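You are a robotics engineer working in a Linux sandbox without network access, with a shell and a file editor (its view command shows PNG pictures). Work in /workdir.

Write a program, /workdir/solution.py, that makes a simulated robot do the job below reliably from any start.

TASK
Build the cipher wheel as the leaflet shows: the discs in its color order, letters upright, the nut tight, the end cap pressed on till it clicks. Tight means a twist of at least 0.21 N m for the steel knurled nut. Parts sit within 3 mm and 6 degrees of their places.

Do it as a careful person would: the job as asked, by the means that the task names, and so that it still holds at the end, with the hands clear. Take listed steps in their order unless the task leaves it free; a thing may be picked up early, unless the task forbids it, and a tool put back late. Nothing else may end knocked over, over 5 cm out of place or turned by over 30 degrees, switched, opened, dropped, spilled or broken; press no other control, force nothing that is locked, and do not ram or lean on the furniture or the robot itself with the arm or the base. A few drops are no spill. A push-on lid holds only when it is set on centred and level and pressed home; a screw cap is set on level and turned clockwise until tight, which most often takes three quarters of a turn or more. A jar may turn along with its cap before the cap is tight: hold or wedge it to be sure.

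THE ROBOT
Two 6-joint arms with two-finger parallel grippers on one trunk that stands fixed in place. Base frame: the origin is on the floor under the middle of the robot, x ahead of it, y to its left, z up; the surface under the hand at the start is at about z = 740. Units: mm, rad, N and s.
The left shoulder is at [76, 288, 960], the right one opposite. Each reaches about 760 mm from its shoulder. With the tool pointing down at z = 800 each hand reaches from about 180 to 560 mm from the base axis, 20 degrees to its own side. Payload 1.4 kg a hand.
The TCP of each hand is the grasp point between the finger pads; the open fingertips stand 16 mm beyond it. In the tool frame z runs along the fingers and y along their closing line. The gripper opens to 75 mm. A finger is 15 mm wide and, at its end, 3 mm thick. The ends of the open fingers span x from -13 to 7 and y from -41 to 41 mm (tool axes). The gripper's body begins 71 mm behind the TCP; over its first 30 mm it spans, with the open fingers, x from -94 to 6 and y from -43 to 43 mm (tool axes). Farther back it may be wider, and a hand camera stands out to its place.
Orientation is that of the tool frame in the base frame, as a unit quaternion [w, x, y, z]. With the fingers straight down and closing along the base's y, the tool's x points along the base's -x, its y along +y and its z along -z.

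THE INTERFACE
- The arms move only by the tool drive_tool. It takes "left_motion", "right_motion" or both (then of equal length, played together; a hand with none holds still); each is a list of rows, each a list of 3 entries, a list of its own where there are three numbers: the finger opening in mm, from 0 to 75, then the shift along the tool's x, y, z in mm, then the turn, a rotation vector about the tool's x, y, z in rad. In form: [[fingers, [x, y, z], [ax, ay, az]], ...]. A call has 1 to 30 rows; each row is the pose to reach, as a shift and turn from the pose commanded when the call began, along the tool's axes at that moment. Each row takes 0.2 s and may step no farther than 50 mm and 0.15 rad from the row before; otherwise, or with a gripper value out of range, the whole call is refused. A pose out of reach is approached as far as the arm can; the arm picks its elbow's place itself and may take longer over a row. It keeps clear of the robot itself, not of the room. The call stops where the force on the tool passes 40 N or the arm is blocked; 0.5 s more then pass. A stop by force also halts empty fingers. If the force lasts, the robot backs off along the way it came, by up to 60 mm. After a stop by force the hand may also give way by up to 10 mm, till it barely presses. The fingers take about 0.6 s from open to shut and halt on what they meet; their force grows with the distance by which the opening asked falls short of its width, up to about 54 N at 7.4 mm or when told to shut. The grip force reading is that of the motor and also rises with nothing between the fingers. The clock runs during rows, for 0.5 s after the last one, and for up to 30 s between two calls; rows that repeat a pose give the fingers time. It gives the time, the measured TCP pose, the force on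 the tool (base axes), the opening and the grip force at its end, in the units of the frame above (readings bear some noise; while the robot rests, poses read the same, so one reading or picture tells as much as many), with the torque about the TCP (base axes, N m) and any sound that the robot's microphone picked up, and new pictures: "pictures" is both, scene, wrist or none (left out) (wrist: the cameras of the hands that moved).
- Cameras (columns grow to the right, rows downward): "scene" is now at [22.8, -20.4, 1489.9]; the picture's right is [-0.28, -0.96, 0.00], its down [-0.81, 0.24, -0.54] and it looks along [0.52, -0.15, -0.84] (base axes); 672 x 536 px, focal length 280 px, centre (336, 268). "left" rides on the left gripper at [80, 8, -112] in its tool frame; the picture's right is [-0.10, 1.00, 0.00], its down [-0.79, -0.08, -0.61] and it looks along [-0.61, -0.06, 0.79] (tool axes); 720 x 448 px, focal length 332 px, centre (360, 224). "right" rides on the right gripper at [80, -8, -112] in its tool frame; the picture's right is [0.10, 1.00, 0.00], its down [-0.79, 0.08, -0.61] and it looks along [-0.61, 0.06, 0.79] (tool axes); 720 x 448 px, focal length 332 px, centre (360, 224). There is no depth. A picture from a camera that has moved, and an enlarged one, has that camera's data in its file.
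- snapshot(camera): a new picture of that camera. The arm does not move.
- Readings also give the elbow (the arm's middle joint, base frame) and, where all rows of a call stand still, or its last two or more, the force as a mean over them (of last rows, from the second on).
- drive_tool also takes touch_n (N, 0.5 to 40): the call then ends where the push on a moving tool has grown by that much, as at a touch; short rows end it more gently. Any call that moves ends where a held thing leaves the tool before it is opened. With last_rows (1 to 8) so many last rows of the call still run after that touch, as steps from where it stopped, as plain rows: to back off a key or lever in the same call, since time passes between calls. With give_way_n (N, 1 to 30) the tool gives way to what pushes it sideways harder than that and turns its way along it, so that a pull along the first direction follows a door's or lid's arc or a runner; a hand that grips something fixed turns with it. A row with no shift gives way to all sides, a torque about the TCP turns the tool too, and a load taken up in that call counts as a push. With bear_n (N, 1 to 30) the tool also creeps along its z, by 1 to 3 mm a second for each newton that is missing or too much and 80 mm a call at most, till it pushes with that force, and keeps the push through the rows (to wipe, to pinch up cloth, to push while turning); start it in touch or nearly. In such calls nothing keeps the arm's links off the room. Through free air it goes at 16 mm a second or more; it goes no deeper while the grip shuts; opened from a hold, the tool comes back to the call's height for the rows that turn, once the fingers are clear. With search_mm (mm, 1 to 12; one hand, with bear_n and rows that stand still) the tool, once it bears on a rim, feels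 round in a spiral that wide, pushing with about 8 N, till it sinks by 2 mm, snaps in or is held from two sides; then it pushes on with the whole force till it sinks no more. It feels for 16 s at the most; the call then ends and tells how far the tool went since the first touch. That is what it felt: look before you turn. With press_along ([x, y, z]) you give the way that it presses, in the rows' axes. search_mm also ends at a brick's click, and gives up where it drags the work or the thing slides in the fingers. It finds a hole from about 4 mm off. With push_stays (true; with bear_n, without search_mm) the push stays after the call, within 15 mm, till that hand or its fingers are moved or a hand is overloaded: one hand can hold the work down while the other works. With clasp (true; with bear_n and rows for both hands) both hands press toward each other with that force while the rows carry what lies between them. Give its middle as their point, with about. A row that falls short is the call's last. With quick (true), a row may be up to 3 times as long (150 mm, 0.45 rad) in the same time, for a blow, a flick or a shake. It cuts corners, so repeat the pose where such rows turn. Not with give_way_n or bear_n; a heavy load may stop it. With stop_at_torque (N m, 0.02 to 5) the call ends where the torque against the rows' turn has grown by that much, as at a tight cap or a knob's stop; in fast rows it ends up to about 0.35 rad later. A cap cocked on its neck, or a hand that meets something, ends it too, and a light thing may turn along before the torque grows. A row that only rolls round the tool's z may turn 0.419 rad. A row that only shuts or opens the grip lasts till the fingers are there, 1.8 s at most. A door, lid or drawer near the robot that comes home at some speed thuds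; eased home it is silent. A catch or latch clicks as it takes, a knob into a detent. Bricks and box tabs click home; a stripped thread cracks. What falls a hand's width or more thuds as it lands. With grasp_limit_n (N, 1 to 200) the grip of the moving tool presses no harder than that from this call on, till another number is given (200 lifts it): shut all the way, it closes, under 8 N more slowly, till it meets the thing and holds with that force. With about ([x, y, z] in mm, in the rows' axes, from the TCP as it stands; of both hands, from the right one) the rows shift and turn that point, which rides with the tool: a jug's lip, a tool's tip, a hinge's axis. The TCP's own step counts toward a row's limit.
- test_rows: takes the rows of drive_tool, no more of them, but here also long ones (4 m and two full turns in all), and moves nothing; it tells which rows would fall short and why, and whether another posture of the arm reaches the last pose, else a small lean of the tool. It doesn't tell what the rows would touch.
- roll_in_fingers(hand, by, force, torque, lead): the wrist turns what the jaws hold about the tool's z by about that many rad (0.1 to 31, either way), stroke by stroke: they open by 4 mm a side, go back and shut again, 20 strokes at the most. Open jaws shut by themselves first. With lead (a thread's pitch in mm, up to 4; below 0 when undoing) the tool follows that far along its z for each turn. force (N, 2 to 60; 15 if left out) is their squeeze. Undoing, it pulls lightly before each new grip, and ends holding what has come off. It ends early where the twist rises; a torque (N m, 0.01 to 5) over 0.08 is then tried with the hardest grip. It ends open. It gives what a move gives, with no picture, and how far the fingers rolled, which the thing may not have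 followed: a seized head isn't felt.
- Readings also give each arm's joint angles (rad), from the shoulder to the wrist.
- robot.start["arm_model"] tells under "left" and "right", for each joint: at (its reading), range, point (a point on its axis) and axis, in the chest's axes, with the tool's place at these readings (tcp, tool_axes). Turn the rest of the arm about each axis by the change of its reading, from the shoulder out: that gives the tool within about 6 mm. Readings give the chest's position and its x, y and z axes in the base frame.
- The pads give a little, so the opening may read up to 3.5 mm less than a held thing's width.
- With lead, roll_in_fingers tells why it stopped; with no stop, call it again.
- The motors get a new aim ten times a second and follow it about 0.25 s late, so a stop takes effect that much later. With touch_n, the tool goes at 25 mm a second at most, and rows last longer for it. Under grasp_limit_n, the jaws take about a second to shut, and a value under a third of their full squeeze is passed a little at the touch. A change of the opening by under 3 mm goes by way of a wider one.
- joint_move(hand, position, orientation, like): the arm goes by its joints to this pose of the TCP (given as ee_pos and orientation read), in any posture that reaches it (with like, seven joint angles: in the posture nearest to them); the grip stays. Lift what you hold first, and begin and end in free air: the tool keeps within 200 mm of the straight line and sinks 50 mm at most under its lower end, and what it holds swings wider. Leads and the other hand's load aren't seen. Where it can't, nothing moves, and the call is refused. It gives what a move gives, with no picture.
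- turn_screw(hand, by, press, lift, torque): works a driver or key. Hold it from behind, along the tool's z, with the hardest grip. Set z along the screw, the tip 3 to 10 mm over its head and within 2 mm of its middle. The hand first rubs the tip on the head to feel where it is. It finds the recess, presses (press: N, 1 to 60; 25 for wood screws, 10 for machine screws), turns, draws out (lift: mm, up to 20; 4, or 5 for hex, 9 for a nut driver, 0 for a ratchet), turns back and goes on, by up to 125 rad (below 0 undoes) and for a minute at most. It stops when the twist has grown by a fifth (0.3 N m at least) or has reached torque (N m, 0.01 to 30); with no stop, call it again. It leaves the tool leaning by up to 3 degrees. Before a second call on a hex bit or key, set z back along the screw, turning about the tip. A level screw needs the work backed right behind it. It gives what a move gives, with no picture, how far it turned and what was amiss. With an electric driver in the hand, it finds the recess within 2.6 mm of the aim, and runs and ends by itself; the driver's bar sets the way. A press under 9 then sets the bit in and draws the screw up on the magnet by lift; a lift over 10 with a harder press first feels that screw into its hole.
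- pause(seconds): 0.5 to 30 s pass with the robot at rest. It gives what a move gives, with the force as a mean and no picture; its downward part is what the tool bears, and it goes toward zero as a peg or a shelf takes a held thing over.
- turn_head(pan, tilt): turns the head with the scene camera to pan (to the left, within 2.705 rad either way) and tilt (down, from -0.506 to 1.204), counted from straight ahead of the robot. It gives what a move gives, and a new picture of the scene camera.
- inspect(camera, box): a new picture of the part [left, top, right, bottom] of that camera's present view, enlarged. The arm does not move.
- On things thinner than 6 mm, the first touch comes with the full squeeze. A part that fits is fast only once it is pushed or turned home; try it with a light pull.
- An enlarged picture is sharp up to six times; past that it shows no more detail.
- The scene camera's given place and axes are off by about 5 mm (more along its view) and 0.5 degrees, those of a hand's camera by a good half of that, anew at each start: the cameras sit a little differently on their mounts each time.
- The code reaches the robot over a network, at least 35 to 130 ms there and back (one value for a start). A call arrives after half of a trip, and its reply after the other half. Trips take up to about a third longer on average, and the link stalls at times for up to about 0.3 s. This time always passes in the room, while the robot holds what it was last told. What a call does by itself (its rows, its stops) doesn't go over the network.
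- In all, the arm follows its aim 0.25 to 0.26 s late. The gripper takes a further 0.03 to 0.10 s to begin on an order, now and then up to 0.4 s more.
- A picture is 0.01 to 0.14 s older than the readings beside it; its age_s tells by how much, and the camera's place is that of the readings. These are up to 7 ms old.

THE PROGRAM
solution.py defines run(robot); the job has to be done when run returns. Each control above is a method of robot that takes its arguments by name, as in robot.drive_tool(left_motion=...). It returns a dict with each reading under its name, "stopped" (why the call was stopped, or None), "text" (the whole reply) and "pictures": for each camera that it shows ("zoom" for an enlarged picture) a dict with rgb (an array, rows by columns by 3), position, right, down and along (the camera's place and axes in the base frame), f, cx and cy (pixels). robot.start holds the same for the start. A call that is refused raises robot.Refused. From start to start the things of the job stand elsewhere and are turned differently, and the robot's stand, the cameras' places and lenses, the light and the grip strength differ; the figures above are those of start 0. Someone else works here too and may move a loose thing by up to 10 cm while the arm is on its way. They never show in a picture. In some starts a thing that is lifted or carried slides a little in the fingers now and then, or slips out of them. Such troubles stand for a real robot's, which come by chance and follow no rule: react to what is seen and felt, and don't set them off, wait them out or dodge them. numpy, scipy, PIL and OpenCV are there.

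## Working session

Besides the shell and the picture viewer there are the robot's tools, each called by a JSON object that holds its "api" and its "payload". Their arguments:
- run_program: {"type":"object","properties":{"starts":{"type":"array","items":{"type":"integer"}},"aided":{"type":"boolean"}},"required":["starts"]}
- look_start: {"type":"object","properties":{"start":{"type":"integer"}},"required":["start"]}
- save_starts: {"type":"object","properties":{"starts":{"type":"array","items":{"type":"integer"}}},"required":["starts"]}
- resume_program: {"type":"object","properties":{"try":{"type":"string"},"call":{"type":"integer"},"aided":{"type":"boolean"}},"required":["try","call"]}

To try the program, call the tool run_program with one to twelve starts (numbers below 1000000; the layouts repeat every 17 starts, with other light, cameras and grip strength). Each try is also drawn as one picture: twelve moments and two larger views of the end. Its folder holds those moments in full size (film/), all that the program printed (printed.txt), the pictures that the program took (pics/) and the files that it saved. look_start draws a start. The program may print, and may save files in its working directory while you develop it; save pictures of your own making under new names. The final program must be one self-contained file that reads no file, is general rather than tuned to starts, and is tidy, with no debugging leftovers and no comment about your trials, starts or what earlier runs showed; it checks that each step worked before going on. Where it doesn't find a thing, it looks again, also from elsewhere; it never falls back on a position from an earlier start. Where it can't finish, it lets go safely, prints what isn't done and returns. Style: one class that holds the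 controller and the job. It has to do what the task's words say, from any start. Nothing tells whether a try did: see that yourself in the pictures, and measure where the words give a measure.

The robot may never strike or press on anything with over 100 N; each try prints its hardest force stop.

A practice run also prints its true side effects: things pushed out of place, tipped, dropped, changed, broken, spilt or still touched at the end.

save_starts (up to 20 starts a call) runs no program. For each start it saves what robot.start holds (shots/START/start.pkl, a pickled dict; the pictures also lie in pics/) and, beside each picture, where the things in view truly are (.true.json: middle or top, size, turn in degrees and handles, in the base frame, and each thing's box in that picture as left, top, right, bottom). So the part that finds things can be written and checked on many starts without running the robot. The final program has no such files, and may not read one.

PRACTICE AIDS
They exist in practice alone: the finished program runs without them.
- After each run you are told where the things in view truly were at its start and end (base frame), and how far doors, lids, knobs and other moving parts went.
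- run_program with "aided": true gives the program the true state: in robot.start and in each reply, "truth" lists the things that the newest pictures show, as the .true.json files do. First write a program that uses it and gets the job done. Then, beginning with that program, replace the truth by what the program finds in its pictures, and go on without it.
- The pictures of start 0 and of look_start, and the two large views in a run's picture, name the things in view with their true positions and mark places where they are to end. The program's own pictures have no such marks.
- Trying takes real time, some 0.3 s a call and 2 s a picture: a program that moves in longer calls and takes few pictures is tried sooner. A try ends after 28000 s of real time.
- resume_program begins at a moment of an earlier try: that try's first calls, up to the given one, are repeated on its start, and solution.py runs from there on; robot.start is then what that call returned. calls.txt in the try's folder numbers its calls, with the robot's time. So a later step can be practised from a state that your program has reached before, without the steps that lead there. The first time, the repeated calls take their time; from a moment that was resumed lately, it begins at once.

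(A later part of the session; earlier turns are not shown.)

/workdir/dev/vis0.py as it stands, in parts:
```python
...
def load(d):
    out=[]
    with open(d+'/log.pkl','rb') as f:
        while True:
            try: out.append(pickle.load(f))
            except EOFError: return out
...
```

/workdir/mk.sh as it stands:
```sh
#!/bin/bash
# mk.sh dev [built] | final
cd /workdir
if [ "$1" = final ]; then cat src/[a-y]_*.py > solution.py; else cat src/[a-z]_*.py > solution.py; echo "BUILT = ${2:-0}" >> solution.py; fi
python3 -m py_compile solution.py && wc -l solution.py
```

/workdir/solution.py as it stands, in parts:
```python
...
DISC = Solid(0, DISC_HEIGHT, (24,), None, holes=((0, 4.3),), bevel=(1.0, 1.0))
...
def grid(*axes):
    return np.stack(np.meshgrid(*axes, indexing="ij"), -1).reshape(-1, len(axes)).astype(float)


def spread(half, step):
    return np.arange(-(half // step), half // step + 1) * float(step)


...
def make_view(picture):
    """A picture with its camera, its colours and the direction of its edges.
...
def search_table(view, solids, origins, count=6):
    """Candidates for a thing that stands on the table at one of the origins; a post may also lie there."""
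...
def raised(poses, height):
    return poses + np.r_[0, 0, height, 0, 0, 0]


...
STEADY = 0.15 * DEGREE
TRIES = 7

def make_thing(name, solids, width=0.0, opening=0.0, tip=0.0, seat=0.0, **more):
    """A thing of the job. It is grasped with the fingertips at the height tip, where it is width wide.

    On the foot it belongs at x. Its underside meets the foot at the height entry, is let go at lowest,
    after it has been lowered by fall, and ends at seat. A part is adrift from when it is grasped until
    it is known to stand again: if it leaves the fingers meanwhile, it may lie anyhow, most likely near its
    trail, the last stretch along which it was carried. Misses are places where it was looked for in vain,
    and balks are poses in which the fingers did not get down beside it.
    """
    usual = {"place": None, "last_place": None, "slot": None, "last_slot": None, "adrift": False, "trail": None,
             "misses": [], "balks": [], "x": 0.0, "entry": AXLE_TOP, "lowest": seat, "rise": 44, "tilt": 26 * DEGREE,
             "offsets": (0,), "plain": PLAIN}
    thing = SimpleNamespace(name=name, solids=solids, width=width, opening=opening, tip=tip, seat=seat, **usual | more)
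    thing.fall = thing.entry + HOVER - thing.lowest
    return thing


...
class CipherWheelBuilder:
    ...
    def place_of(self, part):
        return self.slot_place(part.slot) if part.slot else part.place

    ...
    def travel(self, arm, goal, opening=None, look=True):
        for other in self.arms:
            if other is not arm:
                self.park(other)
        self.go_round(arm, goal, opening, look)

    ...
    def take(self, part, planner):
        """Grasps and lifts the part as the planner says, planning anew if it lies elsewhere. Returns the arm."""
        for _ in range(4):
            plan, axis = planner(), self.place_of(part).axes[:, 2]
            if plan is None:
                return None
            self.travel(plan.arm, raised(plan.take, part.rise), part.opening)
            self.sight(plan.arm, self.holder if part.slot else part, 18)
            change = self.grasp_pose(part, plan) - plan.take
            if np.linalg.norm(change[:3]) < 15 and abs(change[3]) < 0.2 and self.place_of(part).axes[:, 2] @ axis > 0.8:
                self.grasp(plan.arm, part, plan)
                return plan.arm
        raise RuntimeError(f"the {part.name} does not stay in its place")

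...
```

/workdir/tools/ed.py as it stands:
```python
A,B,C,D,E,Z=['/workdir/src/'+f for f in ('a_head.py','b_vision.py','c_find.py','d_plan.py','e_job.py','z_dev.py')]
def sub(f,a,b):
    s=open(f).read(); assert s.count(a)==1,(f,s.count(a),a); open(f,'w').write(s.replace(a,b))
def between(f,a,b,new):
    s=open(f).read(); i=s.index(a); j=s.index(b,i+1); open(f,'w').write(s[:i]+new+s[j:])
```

```bash
cd /workdir && awk '/ 75 219.1  - right_post/{c++} c>=1' runs/040_start3010/log.txt | grep -v "showing\| - require\| - fetch\|has_landed\|locate_foot\|look_at\|drive l" | grep -v "search_table [a-fh-z]\|search_table green" | cut -c1-230 | sed -n 1,50p
```

```text
 75 219.1  - right_post right
 75 219.1  - swivel right
 76 225.1      drive r 18  [364.  -75.3 879.7] gap 0.0 F [0.2, 1.1, 0.1] M [0.0, 0.01, 0.0] stopped in row 9 (right hand): the held thing left the tool; the commanded pose is now the measured one 
 76 225.1 !! swivel the second post has slipped out of the fingers
 76 225.1 == back_off
 77 226.3      drive r 1  [364.1 -75.6 880.2] gap 7.7 F [-0.5, -0.6, -1.1] M [-0.01, 0.01, -0.03]  
 78 227.5      drive r 3  [363.5 -75.5 904.2] gap 7.7 F [-0.5, -0.4, -1.0] M [-0.02, -0.02, 0.01]  
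 78 227.5 == survey
 79 232.0      drive r 18  [ 184.4 -393.4  958.7] gap 7.7 F [-1.1, 1.4, 0.0] M [0.01, -0.01, -0.02]  
 80 233.1      drive r 3  [ 156.2 -436.6  949.8] gap 7.7 F [-1.0, 0.1, -0.5] M [-0.01, 0.03, -0.01]  
 83 234.2     search_table grey 0.03@197,4 0.02@203,408 0.2s
 83 234.2     search_table grey 0.48@391,533 0.30@418,533 0.5s
 83 234.2     search_table grey 0.08@203,43 0.02@198,-14 0.1s
 83 234.2     search_table grey 0.77@403,-52 0.42@631,-211 0.4s
 83 234.2     search_table gold  0.0s
 83 234.2     search_table gold  0.0s
 83 234.2     search_table gold  0.0s
 83 234.2     search_table gold 0.51@668,-221 0.49@667,-210 0.1s
 83 234.2 == add second post
 83 234.2     plan None
 83 234.2     plan None
 83 234.2     plan None
 83 234.2 !! fetch no hand brings the second post to the foot
 83 234.2 == back_off
 83 234.2 == survey
 86 240.1     search_table grey 0.03@202,427 0.02@198,2 0.1s
 86 240.1     search_table grey 0.48@391,533 0.31@418,533 0.5s
 86 240.1     search_table grey 0.08@204,43 0.03@181,13 0.1s
 86 240.1     search_table grey 0.76@403,-52 0.42@630,-211 0.4s
 86 240.1     search_table gold  0.0s
 86 240.1     search_table gold 0.08@449,298 0.0s
 86 240.1     search_table gold  0.0s
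 86 240.1     search_table gold 0.51@668,-221 0.50@668,-234 0.1s
 86 240.1 == add second post
 86 240.1     plan None
 86 240.1     plan None
 86 240.1     plan None
 86 240.1 !! fetch no hand brings the second post to the foot
 86 240.1 == back_off
 86 240.1 == survey
 89 246.0     search_table grey 0.03@202,427 0.03@203,462 0.2s
 89 246.0     search_table grey 0.47@391,533 0.32@652,-18 0.5s
 89 246.0     search_table grey 0.08@203,43 0.03@181,13 0.1s
 89 246.0     search_table grey 0.77@403,-52 0.42@630,-211 0.5s
 89 246.0     search_table gold  0.0s
 89 246.0     search_table gold 0.11@430,334 0.09@438,343 0.1s
 89 246.0     search_table gold  0.0s
 89 246.0     search_table gold 0.51@668,-221 0.50@668,-233 0.2s
 89 246.0 == add second post
 89 246.0     plan None
```

View /workdir/runs/040_start3010/film.png

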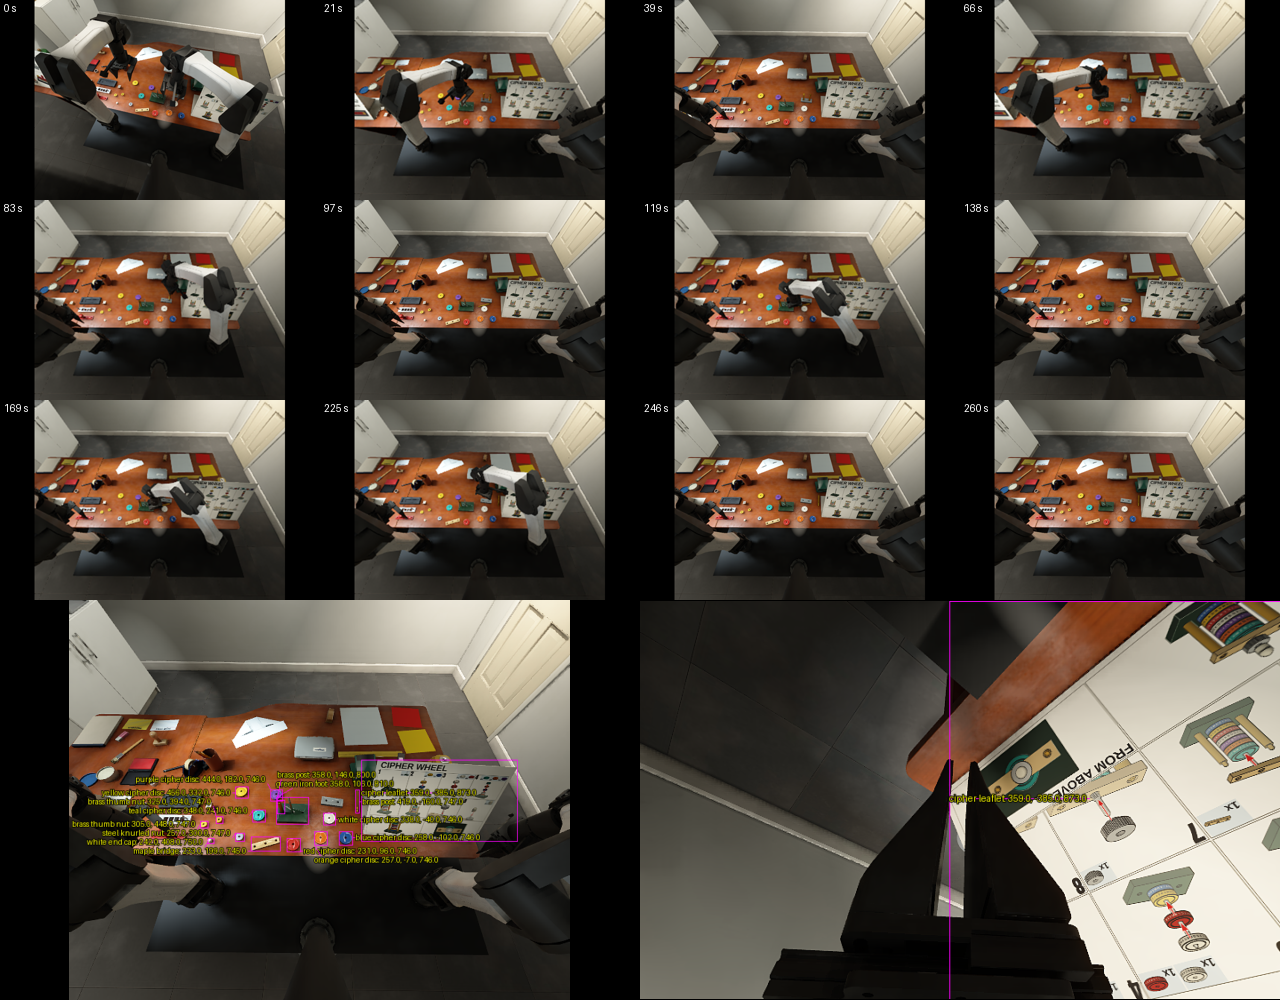

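```bash
cd /workdir && python3 - <<'E'
exec(open('tools/ed.py').read())
sub(E,"""            if plan is None:
                return None
            self.travel(plan.arm, raised(plan.take""","""            if plan is None:
                part.misses.append(self.place_of(part).origin)
                return None
            self.travel(plan.arm, raised(plan.take""")
sub(E,"""Misses are places where it was looked for in vain,
    and balks are poses in which the fingers did not get down beside it.""","""Misses are places where it was looked for in vain
    or out of reach, and balks are poses in which the fingers did not get down beside it.""")
sub(E,"TRIES = 7","TRIES = 9")
E
./mk.sh final && python3 tools/lint.py; cp -r src src_v12; cp solution.py solution_v12.py
```

```text
2010 solution.py
unused const []
undefined set()
no attr set()
```

{"api": "run_program", "payload": {"starts": [216,217,218,219,220,221,222,223,224,225,226,227]}}

```text
start 216: the program ran to its end; ended at 690 s after 263 calls; force stops 0; side effects: none; picture: runs/041_start216/film.png
truly, at the start (base frame, mm): green iron foot middle [414.0, 14.0, 810.0], turned -16.0 degrees; blue cipher disc middle [257.0, -117.0, 746.0], turned 67.0 degrees; yellow cipher disc middle [377.0, 323.0, 746.0], turned -19.0 degrees; red cipher disc middle [215.0, 298.0, 746.0], turned -163.0 degrees; white cipher disc middle [188.0, 73.0, 746.0], turned 162.0 degrees; purple cipher disc middle [408.0, 128.0, 746.0], turned -118.0 degrees; orange cipher disc middle [284.0, 131.0, 746.0], turned 18.0 degrees; teal cipher disc middle [288.0, 236.0, 746.0], turned 99.0 degrees; brass post middle [398.0, -118.0, 799.0], turned 80.0 degrees; brass post middle [390.0, -165.0, 799.0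], turned 80.0 degrees; maple bridge middle [294.0, 2.0, 745.0], turned 102.0 degrees; steel knurled nut middle [217.0, 137.0, 747.0], turned 92.0 degrees; white end cap middle [224.0, 232.0, 750.0], turned -16.0 degrees; post holder middle [394.0, -141.0, 748.0], turned -100.0 degrees; brass thumb nut middle [275.0, 344.0, 747.0], turned 90.0 degrees; letter block middle [330.0, 390.0, 756.0], turned -87.0 degrees
truly, at the end (base frame, mm): green iron foot middle [414.0, 15.0, 810.0], turned -16.0 degrees; blue cipher disc middle [415.0, 15.0, 763.0], turned 121.0 degrees; yellow cipher disc middle [414.0, 15.0, 775.0], turned -6.0 degrees; red cipher disc middle [414.0, 15.0, 787.0], turned -62.0 degrees; white cipher disc middle [415.0, 15.0, 799.0], turned 135.0 degrees; purple cipher disc middle [414.0, 15.0, 811.0], turned -119.0 degrees; orange cipher disc middle [414.0, 15.0, 823.0], turned 60.0 degrees; teal cipher disc middle [415.0, 14.0, 835.0], turned 112.0 degrees; brass post middle [453.0, 3.0, 800.0], turned 37.0 degrees; brass post middle [376.0, 26.0, 800.0], turned 142.0 degrees; maple bridge middle [415.0, 14.0, 848.0], turned 163.0 degrees; steel knurled nut middle [414.0, 15.0, 860.0], turned 145.0 degrees; white end cap middle [414.0, 15.0, 881.0], turned 96.0 degrees; red stamp handle middle [210.0, 520.0, 768.0], turned -90.0 degrees; cipher leaflet middle [341.0, -421.0, 873.0], turned -88.0 degrees; brass thumb nut middle [255.0, 398.0, 747.0], turned 90.0 degrees
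truly, parts that move: crayon case lid turns from 0 (shut) to 115 (open) degrees: -0 at the start, -0 to -0 on the way, -0 at the end; hole punch lever turns from 0 (shut) to 27 (open) degrees: -0 at the start, -0 to -0 on the way, -0 at the end
Trying to put on the yellow disc: the yellow disc has slipped out of the fingers.
Trying to put on the red disc: the red disc is out of reach.
Trying to put on the red disc: the red disc is out of reach.
The cipher wheel is built.

start 217: the program ran to its end; ended at 546 s after 241 calls; force stops 0; side effects: none; picture: runs/041_start217/film.png
truly, at the start (base frame, mm): green iron foot middle [567.0, 57.0, 810.0], turned 1.0 degrees; blue cipher disc middle [423.0, 12.0, 746.0], turned -15.0 degrees; yellow cipher disc middle [433.0, 87.0, 746.0], turned -10.0 degrees; red cipher disc middle [428.0, 191.0, 746.0], turned -159.0 degrees; white cipher disc middle [460.0, -72.0, 746.0], turned -157.0 degrees; purple cipher disc middle [556.0, 191.0, 746.0], turned -111.0 degrees; orange cipher disc middle [366.0, -67.0, 746.0], turned -32.0 degrees; teal cipher disc middle [399.0, 278.0, 746.0], turned -8.0 degrees; brass post middle [553.0, -30.0, 799.0], turned 72.0 degrees; brass post middle [537.0, -75.0, 799.0], turned 72.0 degrees; maple bridge middle [337.0, 39.0, 745.0], turned 108.0 degrees; steel knurled nut middle [348.0, 144.0, 747.0], turned -34.0 degrees; white end cap middle [307.0, -145.0, 750.0], turned -66.0 degrees; cipher leaflet middle [426.0, -402.0, 873.0], turned -97.0 degrees; post holder middle [545.0, -52.0, 748.0], turned -108.0 degrees; brass thumb nut middle [425.0, 344.0, 747.0], turned 90.0 degrees
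truly, at the end (base frame, mm): green iron foot middle [438.0, 47.0, 810.0], turned 1.0 degrees; blue cipher disc middle [438.0, 47.0, 763.0], turned -10.0 degrees; yellow cipher disc middle [438.0, 47.0, 775.0], turned -13.0 degrees; red cipher disc middle [438.0, 47.0, 787.0], turned -162.0 degrees; white cipher disc middle [438.0, 47.0, 799.0], turned -161.0 degrees; purple cipher disc middle [438.0, 47.0, 811.0], turned -116.0 degrees; orange cipher disc middle [438.0, 47.0, 823.0], turned -17.0 degrees; teal cipher disc middle [437.0, 47.0, 835.0], turned -23.0 degrees; brass post middle [398.0, 47.0, 800.0], turned 45.0 degrees; brass post middle [478.0, 47.0, 800.0], turned 50.0 degrees; maple bridge middle [438.0, 47.0, 848.0], turned 179.0 degrees; steel knurled nut middle [438.0, 47.0, 860.0], turned -108.0 degrees; white end cap middle [438.0, 47.0, 881.0], turned -51.0 degrees; cipher leaflet middle [426.0, -402.0, 873.0], turned -97.0 degrees; red stamp handle middle [360.0, 520.0, 768.0], turned -90.0 degrees; brass thumb nut middle [405.0, 398.0, 747.0], turned 90.0 degrees
truly, parts that move: crayon case lid turns from 0 (shut) to 115 (open) degrees: -0 at the start, -0 to -0 on the way, -0 at the end; hole punch lever turns from 0 (shut) to 27 (open) degrees: -0 at the start, -0 to -0 on the way, -0 at the end
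The cipher wheel is built.

start 218: the program ran to its end; ended at 587 s after 263 calls; force stops 0; side effects: none; picture: runs/041_start218/film.png
truly, at the start (base frame, mm): green iron foot middle [615.0, -14.0, 810.0], turned -20.0 degrees; blue cipher disc middle [452.0, -265.0, 746.0], turned 60.0 degrees; yellow cipher disc middle [557.0, 143.0, 746.0], turned -105.0 degrees; red cipher disc middle [398.0, 165.0, 746.0], turned -170.0 degrees; white cipher disc middle [547.0, -123.0, 746.0], turned 149.0 degrees; purple cipher disc middle [458.0, 83.0, 746.0], turned -85.0 degrees; orange cipher disc middle [459.0, -184.0, 746.0], turned -89.0 degrees; teal cipher disc middle [500.0, 14.0, 746.0], turned 2.0 degrees; brass post middle [582.0, -223.0, 799.0], turned 76.0 degrees; brass post middle [571.0, -270.0, 799.0], turned 76.0 degrees; maple bridge middle [375.0, 2.0, 745.0], turned -107.0 degrees; steel knurled nut middle [604.0, 211.0, 747.0], turned 60.0 degrees; white end cap middle [435.0, -126.0, 750.0], turned 11.0 degrees; brass thumb nut middle [475.0, 244.0, 747.0], turned 90.0 degrees; post holder middle [577.0, -246.0, 748.0], turned -104.0 degrees; brass thumb nut middle [455.0, 298.0, 747.0], turned 90.0 degrees
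truly, at the end (base frame, mm): green iron foot middle [430.0, -56.0, 810.0], turned -21.0 degrees; blue cipher disc middle [430.0, -56.0, 763.0], turned 43.0 degrees; yellow cipher disc middle [430.0, -56.0, 775.0], turned -120.0 degrees; red cipher disc middle [430.0, -56.0, 787.0], turned 176.0 degrees; white cipher disc middle [430.0, -56.0, 799.0], turned 153.0 degrees; purple cipher disc middle [430.0, -56.0, 811.0], turned -122.0 degrees; orange cipher disc middle [430.0, -56.0, 823.0], turned -87.0 degrees; teal cipher disc middle [430.0, -56.0, 835.0], turned 15.0 degrees; brass post middle [467.0, -70.0, 800.0], turned 48.0 degrees; brass post middle [392.0, -41.0, 800.0], turned 56.0 degrees; maple bridge middle [430.0, -56.0, 848.0], turned 158.0 degrees; steel knurled nut middle [430.0, -56.0, 860.0], turned -27.0 degrees; white end cap middle [430.0, -56.0, 881.0], turned 35.0 degrees; red stamp handle middle [410.0, 420.0, 768.0], turned -90.0 degrees; letter block middle [425.0, 550.0, 756.0], turned -90.0 degrees; letter frame middle [474.0, 420.0, 765.0], turned -90.0 degrees
truly, parts that move: crayon case lid turns from 0 (shut) to 115 (open) degrees: -0 at the start, -0 to -0 on the way, -0 at the end; hole punch lever turns from 0 (shut) to 27 (open) degrees: -0 at the start, -0 to -0 on the way, -0 at the end
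Trying to press on the end cap: the fingers do not get down beside the end cap.
The cipher wheel is built.

start 219: the program ran to its end; ended at 638 s after 292 calls; force stops 0; side effects: none; picture: runs/041_start219/film.png
truly, at the start (base frame, mm): green iron foot middle [437.0, -24.0, 810.0], turned -46.0 degrees; blue cipher disc middle [262.0, -223.0, 746.0], turned 83.0 degrees; yellow cipher disc middle [460.0, 268.0, 746.0], turned -20.0 degrees; red cipher disc middle [331.0, 107.0, 746.0], turned -175.0 degrees; white cipher disc middle [351.0, -176.0, 746.0], turned -115.0 degrees; purple cipher disc middle [409.0, 110.0, 746.0], turned -63.0 degrees; orange cipher disc middle [267.0, -117.0, 746.0], turned -44.0 degrees; teal cipher disc middle [381.0, 231.0, 746.0], turned 58.0 degrees; brass post middle [438.0, -166.0, 799.0], turned 110.0 degrees; brass post middle [454.0, -211.0, 799.0], turned 110.0 degrees; maple bridge middle [244.0, -1.0, 745.0], turned -116.0 degrees; steel knurled nut middle [269.0, 112.0, 747.0], turned -174.0 degrees; white end cap middle [311.0, 222.0, 750.0], turned 4.0 degrees; post holder middle [446.0, -189.0, 748.0], turned -70.0 degrees; brass thumb nut middle [325.0, 294.0, 747.0], turned 90.0 degrees; hole punch lever middle [552.0, -300.0, 795.0], turned to -0.0 degrees (shut 0.0, open 27.0)
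truly, at the end (base frame, mm): green iron foot middle [437.0, -24.0, 810.0], turned -46.0 degrees; blue cipher disc middle [437.0, -24.0, 763.0], turned 141.0 degrees; yellow cipher disc middle [437.0, -24.0, 775.0], turned -42.0 degrees; red cipher disc middle [437.0, -24.0, 787.0], turned -177.0 degrees; white cipher disc middle [436.0, -24.0, 799.0], turned -87.0 degrees; purple cipher disc middle [437.0, -24.0, 811.0], turned -75.0 degrees; orange cipher disc middle [437.0, -24.0, 823.0], turned -87.0 degrees; teal cipher disc middle [437.0, -24.0, 835.0], turned 36.0 degrees; brass post middle [409.0, 5.0, 800.0], turned -138.0 degrees; brass post middle [465.0, -53.0, 800.0], turned 54.0 degrees; maple bridge middle [437.0, -24.0, 848.0], turned 134.0 degrees; steel knurled nut middle [437.0, -24.0, 860.0], turned 120.0 degrees; white end cap middle [437.0, -24.0, 881.0], turned 22.0 degrees; cipher leaflet middle [320.0, -490.0, 873.0], turned -89.0 degrees; red stamp handle middle [260.0, 470.0, 768.0], turned -90.0 degrees; brass thumb nut middle [305.0, 348.0, 747.0], turned 90.0 degrees
truly, parts that move: hole punch lever turns from 0 (shut) to 27 (open) degrees: -0 at the start, -0 to -0 on the way, -0 at the end; crayon case lid turns from 0 (shut) to 115 (open) degrees: -0 at the start, -0 to -0 on the way, -0 at the end
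The cipher wheel is built.

start 220: the program ran to its end; ended at 590 s after 234 calls; force stops 0; side effects: none; picture: runs/041_start220/film.png
truly, at the start (base frame, mm): green iron foot middle [458.0, 3.0, 810.0], turned -99.0 degrees; blue cipher disc middle [308.0, -211.0, 746.0], turned 83.0 degrees; yellow cipher disc middle [510.0, 229.0, 746.0], turned 62.0 degrees; red cipher disc middle [390.0, 202.0, 746.0], turned 152.0 degrees; white cipher disc middle [400.0, -166.0, 746.0], turned -22.0 degrees; purple cipher disc middle [481.0, 139.0, 746.0], turned -74.0 degrees; orange cipher disc middle [319.0, -130.0, 746.0], turned -25.0 degrees; teal cipher disc middle [289.0, 221.0, 746.0], turned 36.0 degrees; brass post middle [477.0, -179.0, 799.0], turned 96.0 degrees; brass post middle [483.0, -226.0, 799.0], turned 96.0 degrees; maple bridge middle [343.0, -10.0, 745.0], turned -64.0 degrees; steel knurled nut middle [345.0, 113.0, 747.0], turned 0.0 degrees; white end cap middle [267.0, 110.0, 750.0], turned -40.0 degrees; brass thumb nut middle [375.0, 294.0, 747.0], turned 90.0 degrees; post holder middle [480.0, -202.0, 748.0], turned -84.0 degrees; brass thumb nut middle [355.0, 348.0, 747.0], turned 90.0 degrees
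truly, at the end (base frame, mm): green iron foot middle [458.0, 4.0, 810.0], turned -100.0 degrees; blue cipher disc middle [458.0, 4.0, 763.0], turned 50.0 degrees; yellow cipher disc middle [458.0, 4.0, 775.0], turned 45.0 degrees; red cipher disc middle [458.0, 4.0, 787.0], turned 144.0 degrees; white cipher disc middle [458.0, 4.0, 799.0], turned 4.0 degrees; purple cipher disc middle [458.0, 4.0, 811.0], turned -91.0 degrees; orange cipher disc middle [458.0, 4.0, 823.0], turned 17.0 degrees; teal cipher disc middle [458.0, 4.0, 835.0], turned 77.0 degrees; brass post middle [465.0, 43.0, 800.0], turned 158.0 degrees; brass post middle [451.0, -36.0, 800.0], turned -156.0 degrees; maple bridge middle [458.0, 4.0, 848.0], turned 79.0 degrees; steel knurled nut middle [458.0, 4.0, 860.0], turned -61.0 degrees; white end cap middle [458.0, 4.0, 881.0], turned -7.0 degrees; red stamp handle middle [310.0, 470.0, 768.0], turned -90.0 degrees; cipher leaflet middle [396.0, -487.0, 873.0], turned -91.0 degrees; brass thumb nut middle [355.0, 348.0, 747.0], turned 90.0 degrees
truly, parts that move: crayon case lid turns from 0 (shut) to 115 (open) degrees: -0 at the start, -0 to -0 on the way, -0 at the end; hole punch lever turns from 0 (shut) to 27 (open) degrees: -0 at the start, -0 to -0 on the way, -0 at the end
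The cipher wheel is built.

start 221: the program ran to its end; ended at 671 s after 322 calls; force stops 0; side effects: none; picture: runs/041_start221/film.png
truly, at the start (base frame, mm): green iron foot middle [563.0, -113.0, 810.0], turned -43.0 degrees; blue cipher disc middle [342.0, -312.0, 746.0], turned 98.0 degrees; yellow cipher disc middle [562.0, 109.0, 746.0], turned 169.0 degrees; red cipher disc middle [423.0, -38.0, 746.0], turned -57.0 degrees; white cipher disc middle [427.0, -309.0, 746.0], turned -28.0 degrees; purple cipher disc middle [533.0, 25.0, 746.0], turned -126.0 degrees; orange cipher disc middle [421.0, -176.0, 746.0], turned -170.0 degrees; teal cipher disc middle [483.0, 120.0, 746.0], turned -17.0 degrees; brass post middle [508.0, -255.0, 799.0], turned 97.0 degrees; maple bridge middle [341.0, -152.0, 745.0], turned -104.0 degrees; steel knurled nut middle [349.0, 27.0, 747.0], turned 113.0 degrees; white end cap middle [378.0, 93.0, 750.0], turned 123.0 degrees; red stamp handle middle [360.0, 370.0, 768.0], turned -90.0 degrees; letter block middle [375.0, 500.0, 756.0], turned -90.0 degrees; letter frame middle [424.0, 370.0, 765.0], turned -90.0 degrees; letter block middle [425.0, 546.0, 756.0], turned -86.0 degrees
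truly, at the end (base frame, mm): green iron foot middle [425.0, -33.0, 810.0], turned -41.0 degrees; blue cipher disc middle [425.0, -33.0, 763.0], turned 132.0 degrees; yellow cipher disc middle [425.0, -33.0, 775.0], turned 162.0 degrees; red cipher disc middle [425.0, -33.0, 787.0], turned -59.0 degrees; white cipher disc middle [426.0, -33.0, 799.0], turned 78.0 degrees; purple cipher disc middle [426.0, -33.0, 811.0], turned -138.0 degrees; orange cipher disc middle [426.0, -33.0, 823.0], turned -154.0 degrees; teal cipher disc middle [425.0, -33.0, 835.0], turned -20.0 degrees; brass post middle [456.0, -59.0, 800.0], turned 62.0 degrees; brass post middle [395.0, -7.0, 800.0], turned 51.0 degrees; maple bridge middle [426.0, -33.0, 848.0], turned 139.0 degrees; steel knurled nut middle [425.0, -33.0, 860.0], turned 78.0 degrees; white end cap middle [425.0, -33.0, 881.0], turned 119.0 degrees; red stamp handle middle [360.0, 370.0, 768.0], turned -90.0 degrees; letter block middle [375.0, 500.0, 756.0], turned -90.0 degrees; cipher leaflet middle [459.0, -577.0, 873.0], turned -91.0 degrees
truly, parts that move: crayon case lid turns from 0 (shut) to 115 (open) degrees: -0 at the start, -0 to -0 on the way, -0 at the end; hole punch lever turns from 0 (shut) to 27 (open) degrees: -0 at the start, -0 to -0 on the way, -0 at the end
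The cipher wheel is built.

start 222: the program ran to its end; ended at 516 s after 215 calls; force stops 0; side effects: none; picture: runs/041_start222/film.png
truly, at the start (base frame, mm): green iron foot middle [358.0, 106.0, 810.0], turned -91.0 degrees; blue cipher disc middle [258.0, -101.0, 746.0], turned 61.0 degrees; yellow cipher disc middle [456.0, 332.0, 746.0], turned -151.0 degrees; red cipher disc middle [231.0, 96.0, 746.0], turned -101.0 degrees; white cipher disc middle [342.0, -38.0, 746.0], turned -135.0 degrees; purple cipher disc middle [444.0, 182.0, 746.0], turned 80.0 degrees; orange cipher disc middle [257.0, -6.0, 746.0], turned -60.0 degrees; teal cipher disc middle [348.0, 242.0, 746.0], turned 52.0 degrees; brass post middle [419.0, -33.0, 799.0], turned 83.0 degrees; brass post middle [413.0, -80.0, 799.0], turned 83.0 degrees; maple bridge middle [233.0, 199.0, 745.0], turned -72.0 degrees; steel knurled nut middle [257.0, 300.0, 747.0], turned -38.0 degrees; white end cap middle [242.0, 408.0, 750.0], turned 129.0 degrees; post holder middle [416.0, -56.0, 748.0], turned -97.0 degrees; brass thumb nut middle [325.0, 394.0, 747.0], turned 90.0 degrees; letter block middle [380.0, 440.0, 756.0], turned -87.0 degrees
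truly, at the end (base frame, mm): green iron foot middle [359.0, 107.0, 810.0], turned -92.0 degrees; blue cipher disc middle [359.0, 107.0, 763.0], turned 106.0 degrees; yellow cipher disc middle [359.0, 107.0, 775.0], turned -172.0 degrees; red cipher disc middle [359.0, 107.0, 787.0], turned -97.0 degrees; white cipher disc middle [359.0, 107.0, 799.0], turned -60.0 degrees; purple cipher disc middle [359.0, 107.0, 811.0], turned 65.0 degrees; orange cipher disc middle [359.0, 107.0, 823.0], turned -18.0 degrees; teal cipher disc middle [358.0, 107.0, 835.0], turned 26.0 degrees; brass post middle [360.0, 147.0, 800.0], turned 39.0 degrees; brass post middle [357.0, 67.0, 800.0], turned 139.0 degrees; maple bridge middle [358.0, 107.0, 848.0], turned -93.0 degrees; steel knurled nut middle [359.0, 107.0, 860.0], turned -66.0 degrees; white end cap middle [359.0, 107.0, 881.0], turned 14.0 degrees; cipher leaflet middle [359.0, -385.0, 873.0], turned -93.0 degrees; brass thumb nut middle [305.0, 448.0, 747.0], turned 90.0 degrees; brass thumb nut middle [325.0, 394.0, 747.0], turned 90.0 degrees
truly, parts that move: hole punch lever turns from 0 (shut) to 27 (open) degrees: -0 at the start, -0 to -0 on the way, -0 at the end; crayon case lid turns from 0 (shut) to 115 (open) degrees: -0 at the start, -0 to -0 on the way, -0 at the end
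The cipher wheel is built.

start 223: the program ran to its end; ended at 571 s after 229 calls; force stops 0; side effects: none; picture: runs/041_start223/film.png
truly, at the start (base frame, mm): green iron foot middle [548.0, -35.0, 810.0], turned -20.0 degrees; blue cipher disc middle [430.0, -152.0, 746.0], turned -30.0 degrees; yellow cipher disc middle [562.0, 246.0, 746.0], turned -174.0 degrees; red cipher disc middle [395.0, 252.0, 746.0], turned 173.0 degrees; white cipher disc middle [377.0, -59.0, 746.0], turned 4.0 degrees; purple cipher disc middle [589.0, 77.0, 746.0], turned 101.0 degrees; orange cipher disc middle [367.0, 84.0, 746.0], turned -177.0 degrees; teal cipher disc middle [411.0, 174.0, 746.0], turned 54.0 degrees; brass post middle [598.0, -134.0, 799.0], turned 75.0 degrees; brass post middle [585.0, -180.0, 799.0], turned 75.0 degrees; maple bridge middle [404.0, -230.0, 745.0], turned 178.0 degrees; steel knurled nut middle [445.0, 71.0, 747.0], turned 156.0 degrees; white end cap middle [503.0, 193.0, 750.0], turned -49.0 degrees; brass thumb nut middle [475.0, 294.0, 747.0], turned 90.0 degrees; post holder middle [591.0, -157.0, 748.0], turned -105.0 degrees; brass thumb nut middle [455.0, 348.0, 747.0], turned 90.0 degrees
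truly, at the end (base frame, mm): green iron foot middle [443.0, 10.0, 810.0], turned -20.0 degrees; blue cipher disc middle [444.0, 10.0, 763.0], turned -10.0 degrees; yellow cipher disc middle [444.0, 10.0, 775.0], turned 160.0 degrees; red cipher disc middle [443.0, 11.0, 787.0], turned 146.0 degrees; white cipher disc middle [443.0, 11.0, 799.0], turned 38.0 degrees; purple cipher disc middle [444.0, 10.0, 811.0], turned 84.0 degrees; orange cipher disc middle [443.0, 11.0, 823.0], turned 177.0 degrees; teal cipher disc middle [443.0, 10.0, 835.0], turned 37.0 degrees; brass post middle [406.0, 24.0, 800.0], turned 33.0 degrees; brass post middle [481.0, -4.0, 800.0], turned 45.0 degrees; maple bridge middle [444.0, 10.0, 848.0], turned 159.0 degrees; steel knurled nut middle [443.0, 10.0, 860.0], turned 80.0 degrees; white end cap middle [443.0, 10.0, 881.0], turned -85.0 degrees; red stamp handle middle [410.0, 470.0, 768.0], turned -90.0 degrees; cipher leaflet middle [466.0, -482.0, 873.0], turned -91.0 degrees; letter block middle [425.0, 600.0, 756.0], turned -90.0 degrees
truly, parts that move: hole punch lever turns from 0 (shut) to 27 (open) degrees: -0 at the start, -0 to -0 on the way, -0 at the end; crayon case lid turns from 0 (shut) to 115 (open) degrees: -0 at the start, -0 to -0 on the way, -0 at the end
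The cipher wheel is built.

start 224: the program ran to its end; ended at 539 s after 243 calls; force stops 0; side effects: none; picture: runs/041_start224/film.png
truly, at the start (base frame, mm): green iron foot middle [553.0, 46.0, 810.0], turned -24.0 degrees; blue cipher disc middle [355.0, -158.0, 746.0], turned 25.0 degrees; yellow cipher disc middle [325.0, 248.0, 746.0], turned 93.0 degrees; red cipher disc middle [424.0, 93.0, 746.0], turned -98.0 degrees; white cipher disc middle [537.0, -99.0, 746.0], turned -161.0 degrees; purple cipher disc middle [366.0, 170.0, 746.0], turned 69.0 degrees; orange cipher disc middle [440.0, -102.0, 746.0], turned -28.0 degrees; teal cipher disc middle [500.0, 181.0, 746.0], turned -15.0 degrees; brass post middle [438.0, 19.0, 799.0], turned 93.0 degrees; brass post middle [440.0, -29.0, 799.0], turned 93.0 degrees; maple bridge middle [346.0, -14.0, 745.0], turned -100.0 degrees; steel knurled nut middle [566.0, 298.0, 747.0], turned 120.0 degrees; white end cap middle [397.0, 287.0, 750.0], turned 85.0 degrees; brass thumb nut middle [425.0, 344.0, 747.0], turned 90.0 degrees; post holder middle [439.0, -5.0, 748.0], turned -87.0 degrees; brass thumb nut middle [405.0, 398.0, 747.0], turned 90.0 degrees
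truly, at the end (base frame, mm): green iron foot middle [469.0, 152.0, 810.0], turned -24.0 degrees; blue cipher disc middle [469.0, 152.0, 763.0], turned 45.0 degrees; yellow cipher disc middle [469.0, 152.0, 775.0], turned 93.0 degrees; red cipher disc middle [469.0, 152.0, 787.0], turned -158.0 degrees; white cipher disc middle [469.0, 152.0, 799.0], turned -134.0 degrees; purple cipher disc middle [469.0, 152.0, 811.0], turned 70.0 degrees; orange cipher disc middle [469.0, 153.0, 823.0], turned -27.0 degrees; teal cipher disc middle [469.0, 152.0, 835.0], turned -4.0 degrees; brass post middle [505.0, 136.0, 800.0], turned 110.0 degrees; brass post middle [433.0, 169.0, 800.0], turned 100.0 degrees; maple bridge middle [469.0, 152.0, 848.0], turned -25.0 degrees; steel knurled nut middle [469.0, 152.0, 860.0], turned 54.0 degrees; white end cap middle [469.0, 152.0, 881.0], turned 84.0 degrees; red stamp handle middle [360.0, 520.0, 768.0], turned -90.0 degrees; cipher leaflet middle [447.0, -432.0, 873.0], turned -95.0 degrees; brass thumb nut middle [405.0, 398.0, 747.0], turned 90.0 degrees
truly, parts that move: crayon case lid turns from 0 (shut) to 115 (open) degrees: -0 at the start, -0 to -0 on the way, -0 at the end; hole punch lever turns from 0 (shut) to 27 (open) degrees: -0 at the start, -0 to -0 on the way, -0 at the end
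The cipher wheel is built.

start 225: the program ran to its end; ended at 497 s after 213 calls; force stops 0; side effects: none; picture: runs/041_start225/film.png
truly, at the start (base frame, mm): green iron foot middle [403.0, 101.0, 810.0], turned 179.0 degrees; blue cipher disc middle [238.0, -113.0, 746.0], turned 87.0 degrees; yellow cipher disc middle [414.0, 255.0, 746.0], turned -176.0 degrees; red cipher disc middle [461.0, 372.0, 746.0], turned 97.0 degrees; white cipher disc middle [353.0, -102.0, 746.0], turned -141.0 degrees; purple cipher disc middle [277.0, 279.0, 746.0], turned 2.0 degrees; orange cipher disc middle [299.0, -14.0, 746.0], turned -21.0 degrees; teal cipher disc middle [223.0, 128.0, 746.0], turned 1.0 degrees; brass post middle [449.0, -31.0, 799.0], turned 108.0 degrees; brass post middle [463.0, -77.0, 799.0], turned 108.0 degrees; maple bridge middle [302.0, 91.0, 745.0], turned -87.0 degrees; steel knurled nut middle [314.0, 188.0, 747.0], turned 59.0 degrees; white end cap middle [403.0, 306.0, 750.0], turned 92.0 degrees; brass thumb nut middle [325.0, 394.0, 747.0], turned 90.0 degrees; brass thumb nut middle [305.0, 448.0, 747.0], turned 90.0 degrees; letter block middle [380.0, 440.0, 756.0], turned -87.0 degrees
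truly, at the end (base frame, mm): green iron foot middle [404.0, 103.0, 810.0], turned 177.0 degrees; blue cipher disc middle [405.0, 103.0, 763.0], turned 45.0 degrees; yellow cipher disc middle [405.0, 103.0, 775.0], turned -178.0 degrees; red cipher disc middle [404.0, 103.0, 787.0], turned 65.0 degrees; white cipher disc middle [404.0, 103.0, 799.0], turned -93.0 degrees; purple cipher disc middle [405.0, 103.0, 811.0], turned 19.0 degrees; orange cipher disc middle [405.0, 103.0, 823.0], turned -14.0 degrees; teal cipher disc middle [405.0, 103.0, 835.0], turned -1.0 degrees; brass post middle [444.0, 100.0, 800.0], turned 150.0 degrees; brass post middle [365.0, 106.0, 800.0], turned 92.0 degrees; maple bridge middle [405.0, 103.0, 848.0], turned -5.0 degrees; steel knurled nut middle [404.0, 103.0, 860.0], turned -36.0 degrees; white end cap middle [404.0, 103.0, 881.0], turned 71.0 degrees; cipher leaflet middle [328.0, -380.0, 873.0], turned -89.0 degrees; brass thumb nut middle [305.0, 448.0, 747.0], turned 90.0 degrees; red stamp handle middle [260.0, 570.0, 768.0], turned -90.0 degrees
truly, parts that move: hole punch lever turns from 0 (shut) to 27 (open) degrees: -0 at the start, -0 to -0 on the way, -0 at the end; crayon case lid turns from 0 (shut) to 115 (open) degrees: -0 at the start, -0 to -0 on the way, -0 at the end
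The cipher wheel is built.

start 226: the program ran to its end; ended at 472 s after 203 calls; force stops 0; side effects: none; picture: runs/041_start226/film.png
truly, at the start (base frame, mm): green iron foot middle [388.0, 23.0, 810.0], turned -125.0 degrees; blue cipher disc middle [357.0, -122.0, 746.0], turned 87.0 degrees; yellow cipher disc middle [488.0, 286.0, 746.0], turned 118.0 degrees; red cipher disc middle [330.0, 156.0, 746.0], turned 178.0 degrees; white cipher disc middle [504.0, 58.0, 746.0], turned 157.0 degrees; purple cipher disc middle [496.0, 186.0, 746.0], turned -7.0 degrees; orange cipher disc middle [287.0, -97.0, 746.0], turned 172.0 degrees; teal cipher disc middle [397.0, 153.0, 746.0], turned -86.0 degrees; brass post middle [447.0, -115.0, 799.0], turned 68.0 degrees; brass post middle [430.0, -160.0, 799.0], turned 68.0 degrees; maple bridge middle [276.0, 40.0, 745.0], turned 102.0 degrees; steel knurled nut middle [326.0, 308.0, 747.0], turned 136.0 degrees; white end cap middle [358.0, 237.0, 750.0], turned 29.0 degrees; brass thumb nut middle [375.0, 344.0, 747.0], turned 90.0 degrees; brass thumb nut middle [355.0, 398.0, 747.0], turned 90.0 degrees; letter block middle [430.0, 390.0, 756.0], turned -87.0 degrees
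truly, at the end (base frame, mm): green iron foot middle [388.0, 24.0, 810.0], turned -125.0 degrees; blue cipher disc middle [388.0, 24.0, 763.0], turned 131.0 degrees; yellow cipher disc middle [388.0, 24.0, 775.0], turned 88.0 degrees; red cipher disc middle [388.0, 24.0, 787.0], turned 178.0 degrees; white cipher disc middle [388.0, 23.0, 799.0], turned 156.0 degrees; purple cipher disc middle [388.0, 24.0, 811.0], turned -8.0 degrees; orange cipher disc middle [388.0, 24.0, 823.0], turned -150.0 degrees; teal cipher disc middle [388.0, 23.0, 835.0], turned -87.0 degrees; brass post middle [411.0, 56.0, 800.0], turned 105.0 degrees; brass post middle [365.0, -9.0, 800.0], turned 104.0 degrees; maple bridge middle [388.0, 23.0, 848.0], turned 54.0 degrees; steel knurled nut middle [388.0, 24.0, 860.0], turned 48.0 degrees; white end cap middle [388.0, 24.0, 881.0], turned -2.0 degrees; cipher leaflet middle [386.0, -421.0, 873.0], turned -92.0 degrees; red stamp handle middle [310.0, 520.0, 768.0], turned -90.0 degrees; brass thumb nut middle [355.0, 398.0, 747.0], turned 90.0 degrees
truly, parts that move: hole punch lever turns from 0 (shut) to 27 (open) degrees: -0 at the start, -0 to -0 on the way, -0 at the end; crayon case lid turns from 0 (shut) to 115 (open) degrees: -0 at the start, -0 to -0 on the way, -0 at the end
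The cipher wheel is built.

start 227: the program ran to its end; ended at 594 s after 232 calls; force stops 0; side effects: none; picture: runs/041_start227/film.png
truly, at the start (base frame, mm): green iron foot middle [520.0, -6.0, 810.0], turned -62.0 degrees; blue cipher disc middle [329.0, -223.0, 746.0], turned 96.0 degrees; yellow cipher disc middle [515.0, 191.0, 746.0], turned -105.0 degrees; red cipher disc middle [537.0, 305.0, 746.0], turned 106.0 degrees; white cipher disc middle [337.0, -151.0, 746.0], turned -89.0 degrees; purple cipher disc middle [491.0, 111.0, 746.0], turned 12.0 degrees; orange cipher disc middle [456.0, -204.0, 746.0], turned -94.0 degrees; teal cipher disc middle [395.0, 230.0, 746.0], turned -109.0 degrees; brass post middle [517.0, -132.0, 799.0], turned 101.0 degrees; brass post middle [526.0, -179.0, 799.0], turned 101.0 degrees; maple bridge middle [371.0, -27.0, 745.0], turned 98.0 degrees; steel knurled nut middle [390.0, 82.0, 747.0], turned 177.0 degrees; white end cap middle [324.0, -53.0, 750.0], turned -22.0 degrees; post holder middle [522.0, -156.0, 748.0], turned -79.0 degrees; brass thumb nut middle [425.0, 294.0, 747.0], turned 90.0 degrees; brass thumb nut middle [405.0, 348.0, 747.0], turned 90.0 degrees
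truly, at the end (base frame, mm): green iron foot middle [444.0, 4.0, 810.0], turned -62.0 degrees; blue cipher disc middle [444.0, 3.0, 763.0], turned 164.0 degrees; yellow cipher disc middle [444.0, 4.0, 775.0], turned -133.0 degrees; red cipher disc middle [444.0, 3.0, 787.0], turned 66.0 degrees; white cipher disc middle [444.0, 4.0, 799.0], turned -76.0 degrees; purple cipher disc middle [444.0, 4.0, 811.0], turned -15.0 degrees; orange cipher disc middle [444.0, 4.0, 823.0], turned -76.0 degrees; teal cipher disc middle [444.0, 4.0, 835.0], turned -147.0 degrees; brass post middle [425.0, 39.0, 800.0], turned -168.0 degrees; brass post middle [463.0, -31.0, 800.0], turned -166.0 degrees; maple bridge middle [444.0, 3.0, 848.0], turned 117.0 degrees; steel knurled nut middle [444.0, 4.0, 860.0], turned 114.0 degrees; white end cap middle [444.0, 4.0, 881.0], turned -14.0 degrees; red stamp handle middle [360.0, 470.0, 768.0], turned -90.0 degrees; cipher leaflet middle [437.0, -477.0, 873.0], turned -90.0 degrees; letter block middle [375.0, 600.0, 756.0], turned -90.0 degrees
truly, parts that move: crayon case lid turns from 0 (shut) to 115 (open) degrees: -0 at the start, -0 to -0 on the way, -0 at the end; hole punch lever turns from 0 (shut) to 27 (open) degrees: -0 at the start, -0 to -0 on the way, -0 at the end
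The cipher wheel is built.
```

```bash
cd /workdir; ls runs/041_start216/ ; sed -n 1,3p runs/041_start216/calls.txt | cut -c1-250; grep -n "turn_head" runs/041_start216/calls.txt | cut -c1-80; ls runs/041_start216/pics/*.png | wc -l; ls runs/041_start216/pics | grep "scene.png\|zoom.png" | tr '\n' ' '; python3 tools/around.py 041_start216 414 15 795 55 130 400 12 p1
```

```text
calls.txt
film
film.png
pics
printed.txt
solution.py
1 3.6 s drive_tool
2 7.9 s drive_tool
3 10.9 s drive_tool
4:4 12.3 s turn_head
11:11 40.3 s turn_head
38:38 97.7 s turn_head
57:57 140.9 s turn_head
64:64 155.6 s turn_head
140
000_scene.png 005_scene.png 006_zoom.png 007_zoom.png 015_scene.png 016_zoom.png 017_zoom.png 051_scene.png 052_zoom.png 053_zoom.png 075_scene.png 076_zoom.png 077_zoom.png 083_scene.png 084_zoom.png 085_zoom.png 
```

View /workdir/view/p1.png

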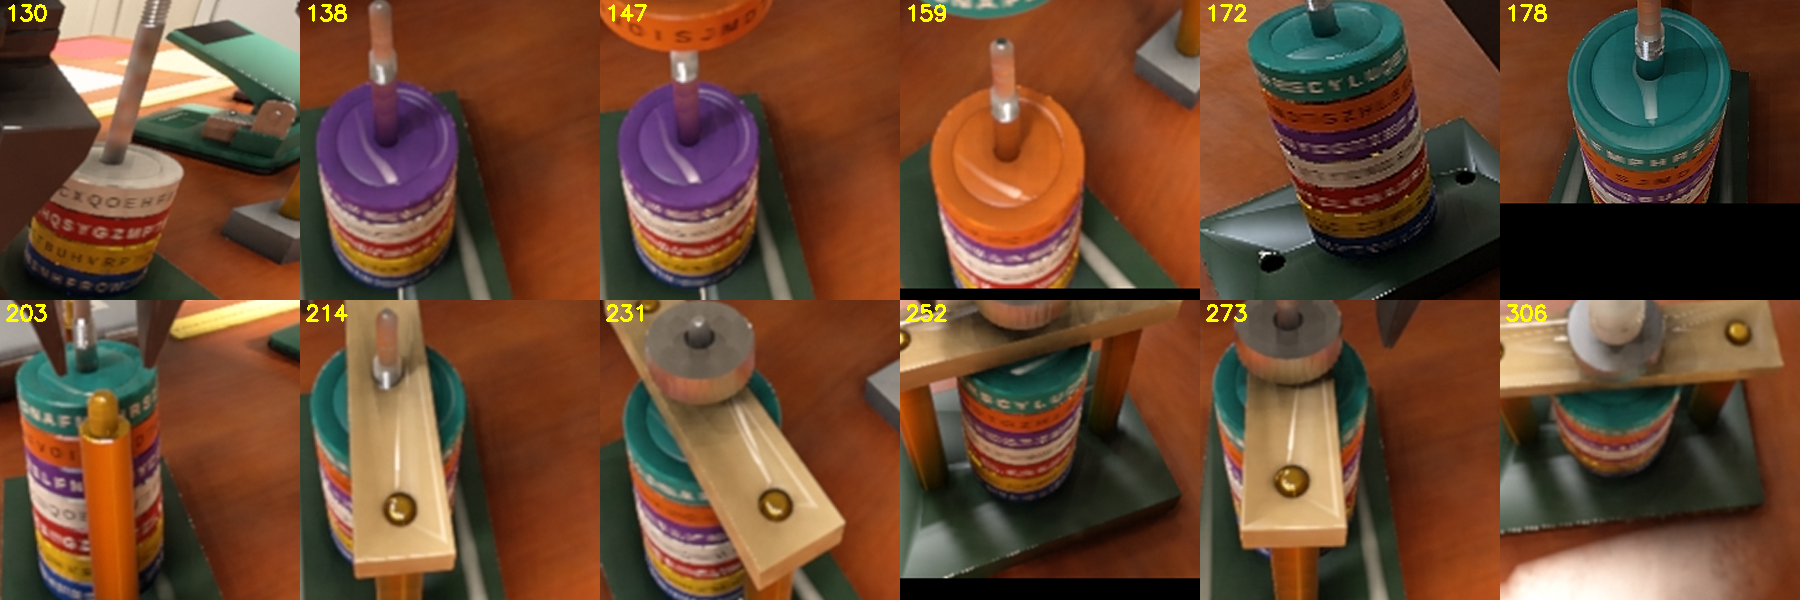

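```bash
cd /workdir && cat > tools/resurvey.py <<'E'
"""resurvey.py RUN n colour: candidates in the zooms after scene picture n."""
import sys, json, cv2, numpy as np, importlib.util
sp=importlib.util.spec_from_file_location('s','/workdir/solution.py'); S=importlib.util.module_from_spec(sp); sp.loader.exec_module(S)
def pic(n,k):
    f=f'/workdir/runs/{sys.argv[1]}/pics/{n:03d}_{k}'; j=json.load(open(f+'.json')); j=j.get('camera',j) if isinstance(j.get('camera'),dict) else j
    j['rgb']=cv2.imread(f+'.png')[...,::-1].copy(); return j
for n in map(int,sys.argv[3:]):
    origins=S.grid(np.arange(180,720,3),S.spread(540,3),[S.TABLE])
    for k in (1,2):
        v=S.make_view(pic(n+k,'zoom'))
        r=S.search_table(v,[S.DISC._replace(colour=sys.argv[2])],origins)
        print(n,k,' '.join('%.2f@%d,%d'%(p.match,*p.origin[:2]) for p in sorted(r,key=lambda p:-p.match)))
E
python3 tools/resurvey.py 041_start216 red 5 15 51 75 83; python3 -c "
import cv2,numpy as np
ims=[cv2.imread('runs/041_start216/pics/%03d_zoom.png'%n) for n in (16,52,76)]
cv2.imwrite('view/p1.png',np.hstack(ims))"; sed -n 54,80p runs/041_start216/calls.txt | tr '\n' ';'
```

```text
5 1 0.76@215,293 0.24@609,463 0.15@528,405 0.13@213,471 0.12@565,425 0.07@232,522
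5 2 0.04@571,-155 0.02@560,-131 0.02@563,35 0.01@537,-5 0.00@542,-114 0.00@537,-32
15 1 0.76@215,293 0.23@609,463 0.16@528,407 0.15@213,471 0.11@565,425 0.07@232,522
15 2 0.05@571,-154 0.02@558,-131 0.01@537,-12 0.01@569,37 0.01@543,29 -0.00@537,-60
51 1 0.75@215,293 0.23@609,463 0.17@213,471 0.16@526,399 0.13@565,425 0.09@236,481
51 2 0.02@571,-149 0.02@563,34 0.02@559,-128 0.01@541,-98 0.01@536,-14 0.00@534,-50
75 1 0.75@215,293 0.23@609,463 0.16@528,406 0.16@213,471 0.13@565,425 0.06@231,521
75 2 0.05@571,-154 0.02@564,58 0.02@552,-134 0.01@536,-32 0.01@537,-5 -0.00@540,-84
83 1 0.75@215,293 0.23@609,463 0.16@528,408 0.14@213,471 0.12@565,425 0.07@231,521
83 2 0.03@572,-155 0.03@562,18 0.02@564,57 0.02@555,-133 0.02@539,-5 0.02@541,-98
54 135.5 s drive_tool;55 136.7 s drive_tool;56 139.8 s drive_tool;57 140.9 s turn_head;58 141.8 s inspect;59 142.0 s inspect;60 149.0 s drive_tool;61 150.6 s drive_tool;62 151.8 s drive_tool;63 154.5 s drive_tool;64 155.6 s turn_head;65 156.5 s inspect;66 156.7 s inspect;67 165.0 s drive_tool;68 166.1 s drive_tool;69 168.0 s drive_tool;70 169.8 s drive_tool;71 171.3 s drive_tool;72 176.2 s drive_tool;73 178.5 s drive_tool;74 182.8 s drive_tool;75 183.8 s drive_tool;76 185.7 s drive_tool;77 190.0 s drive_tool;78 191.1 s drive_tool;79 193.1 s drive_tool;80 194.9 s drive_tool;
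```

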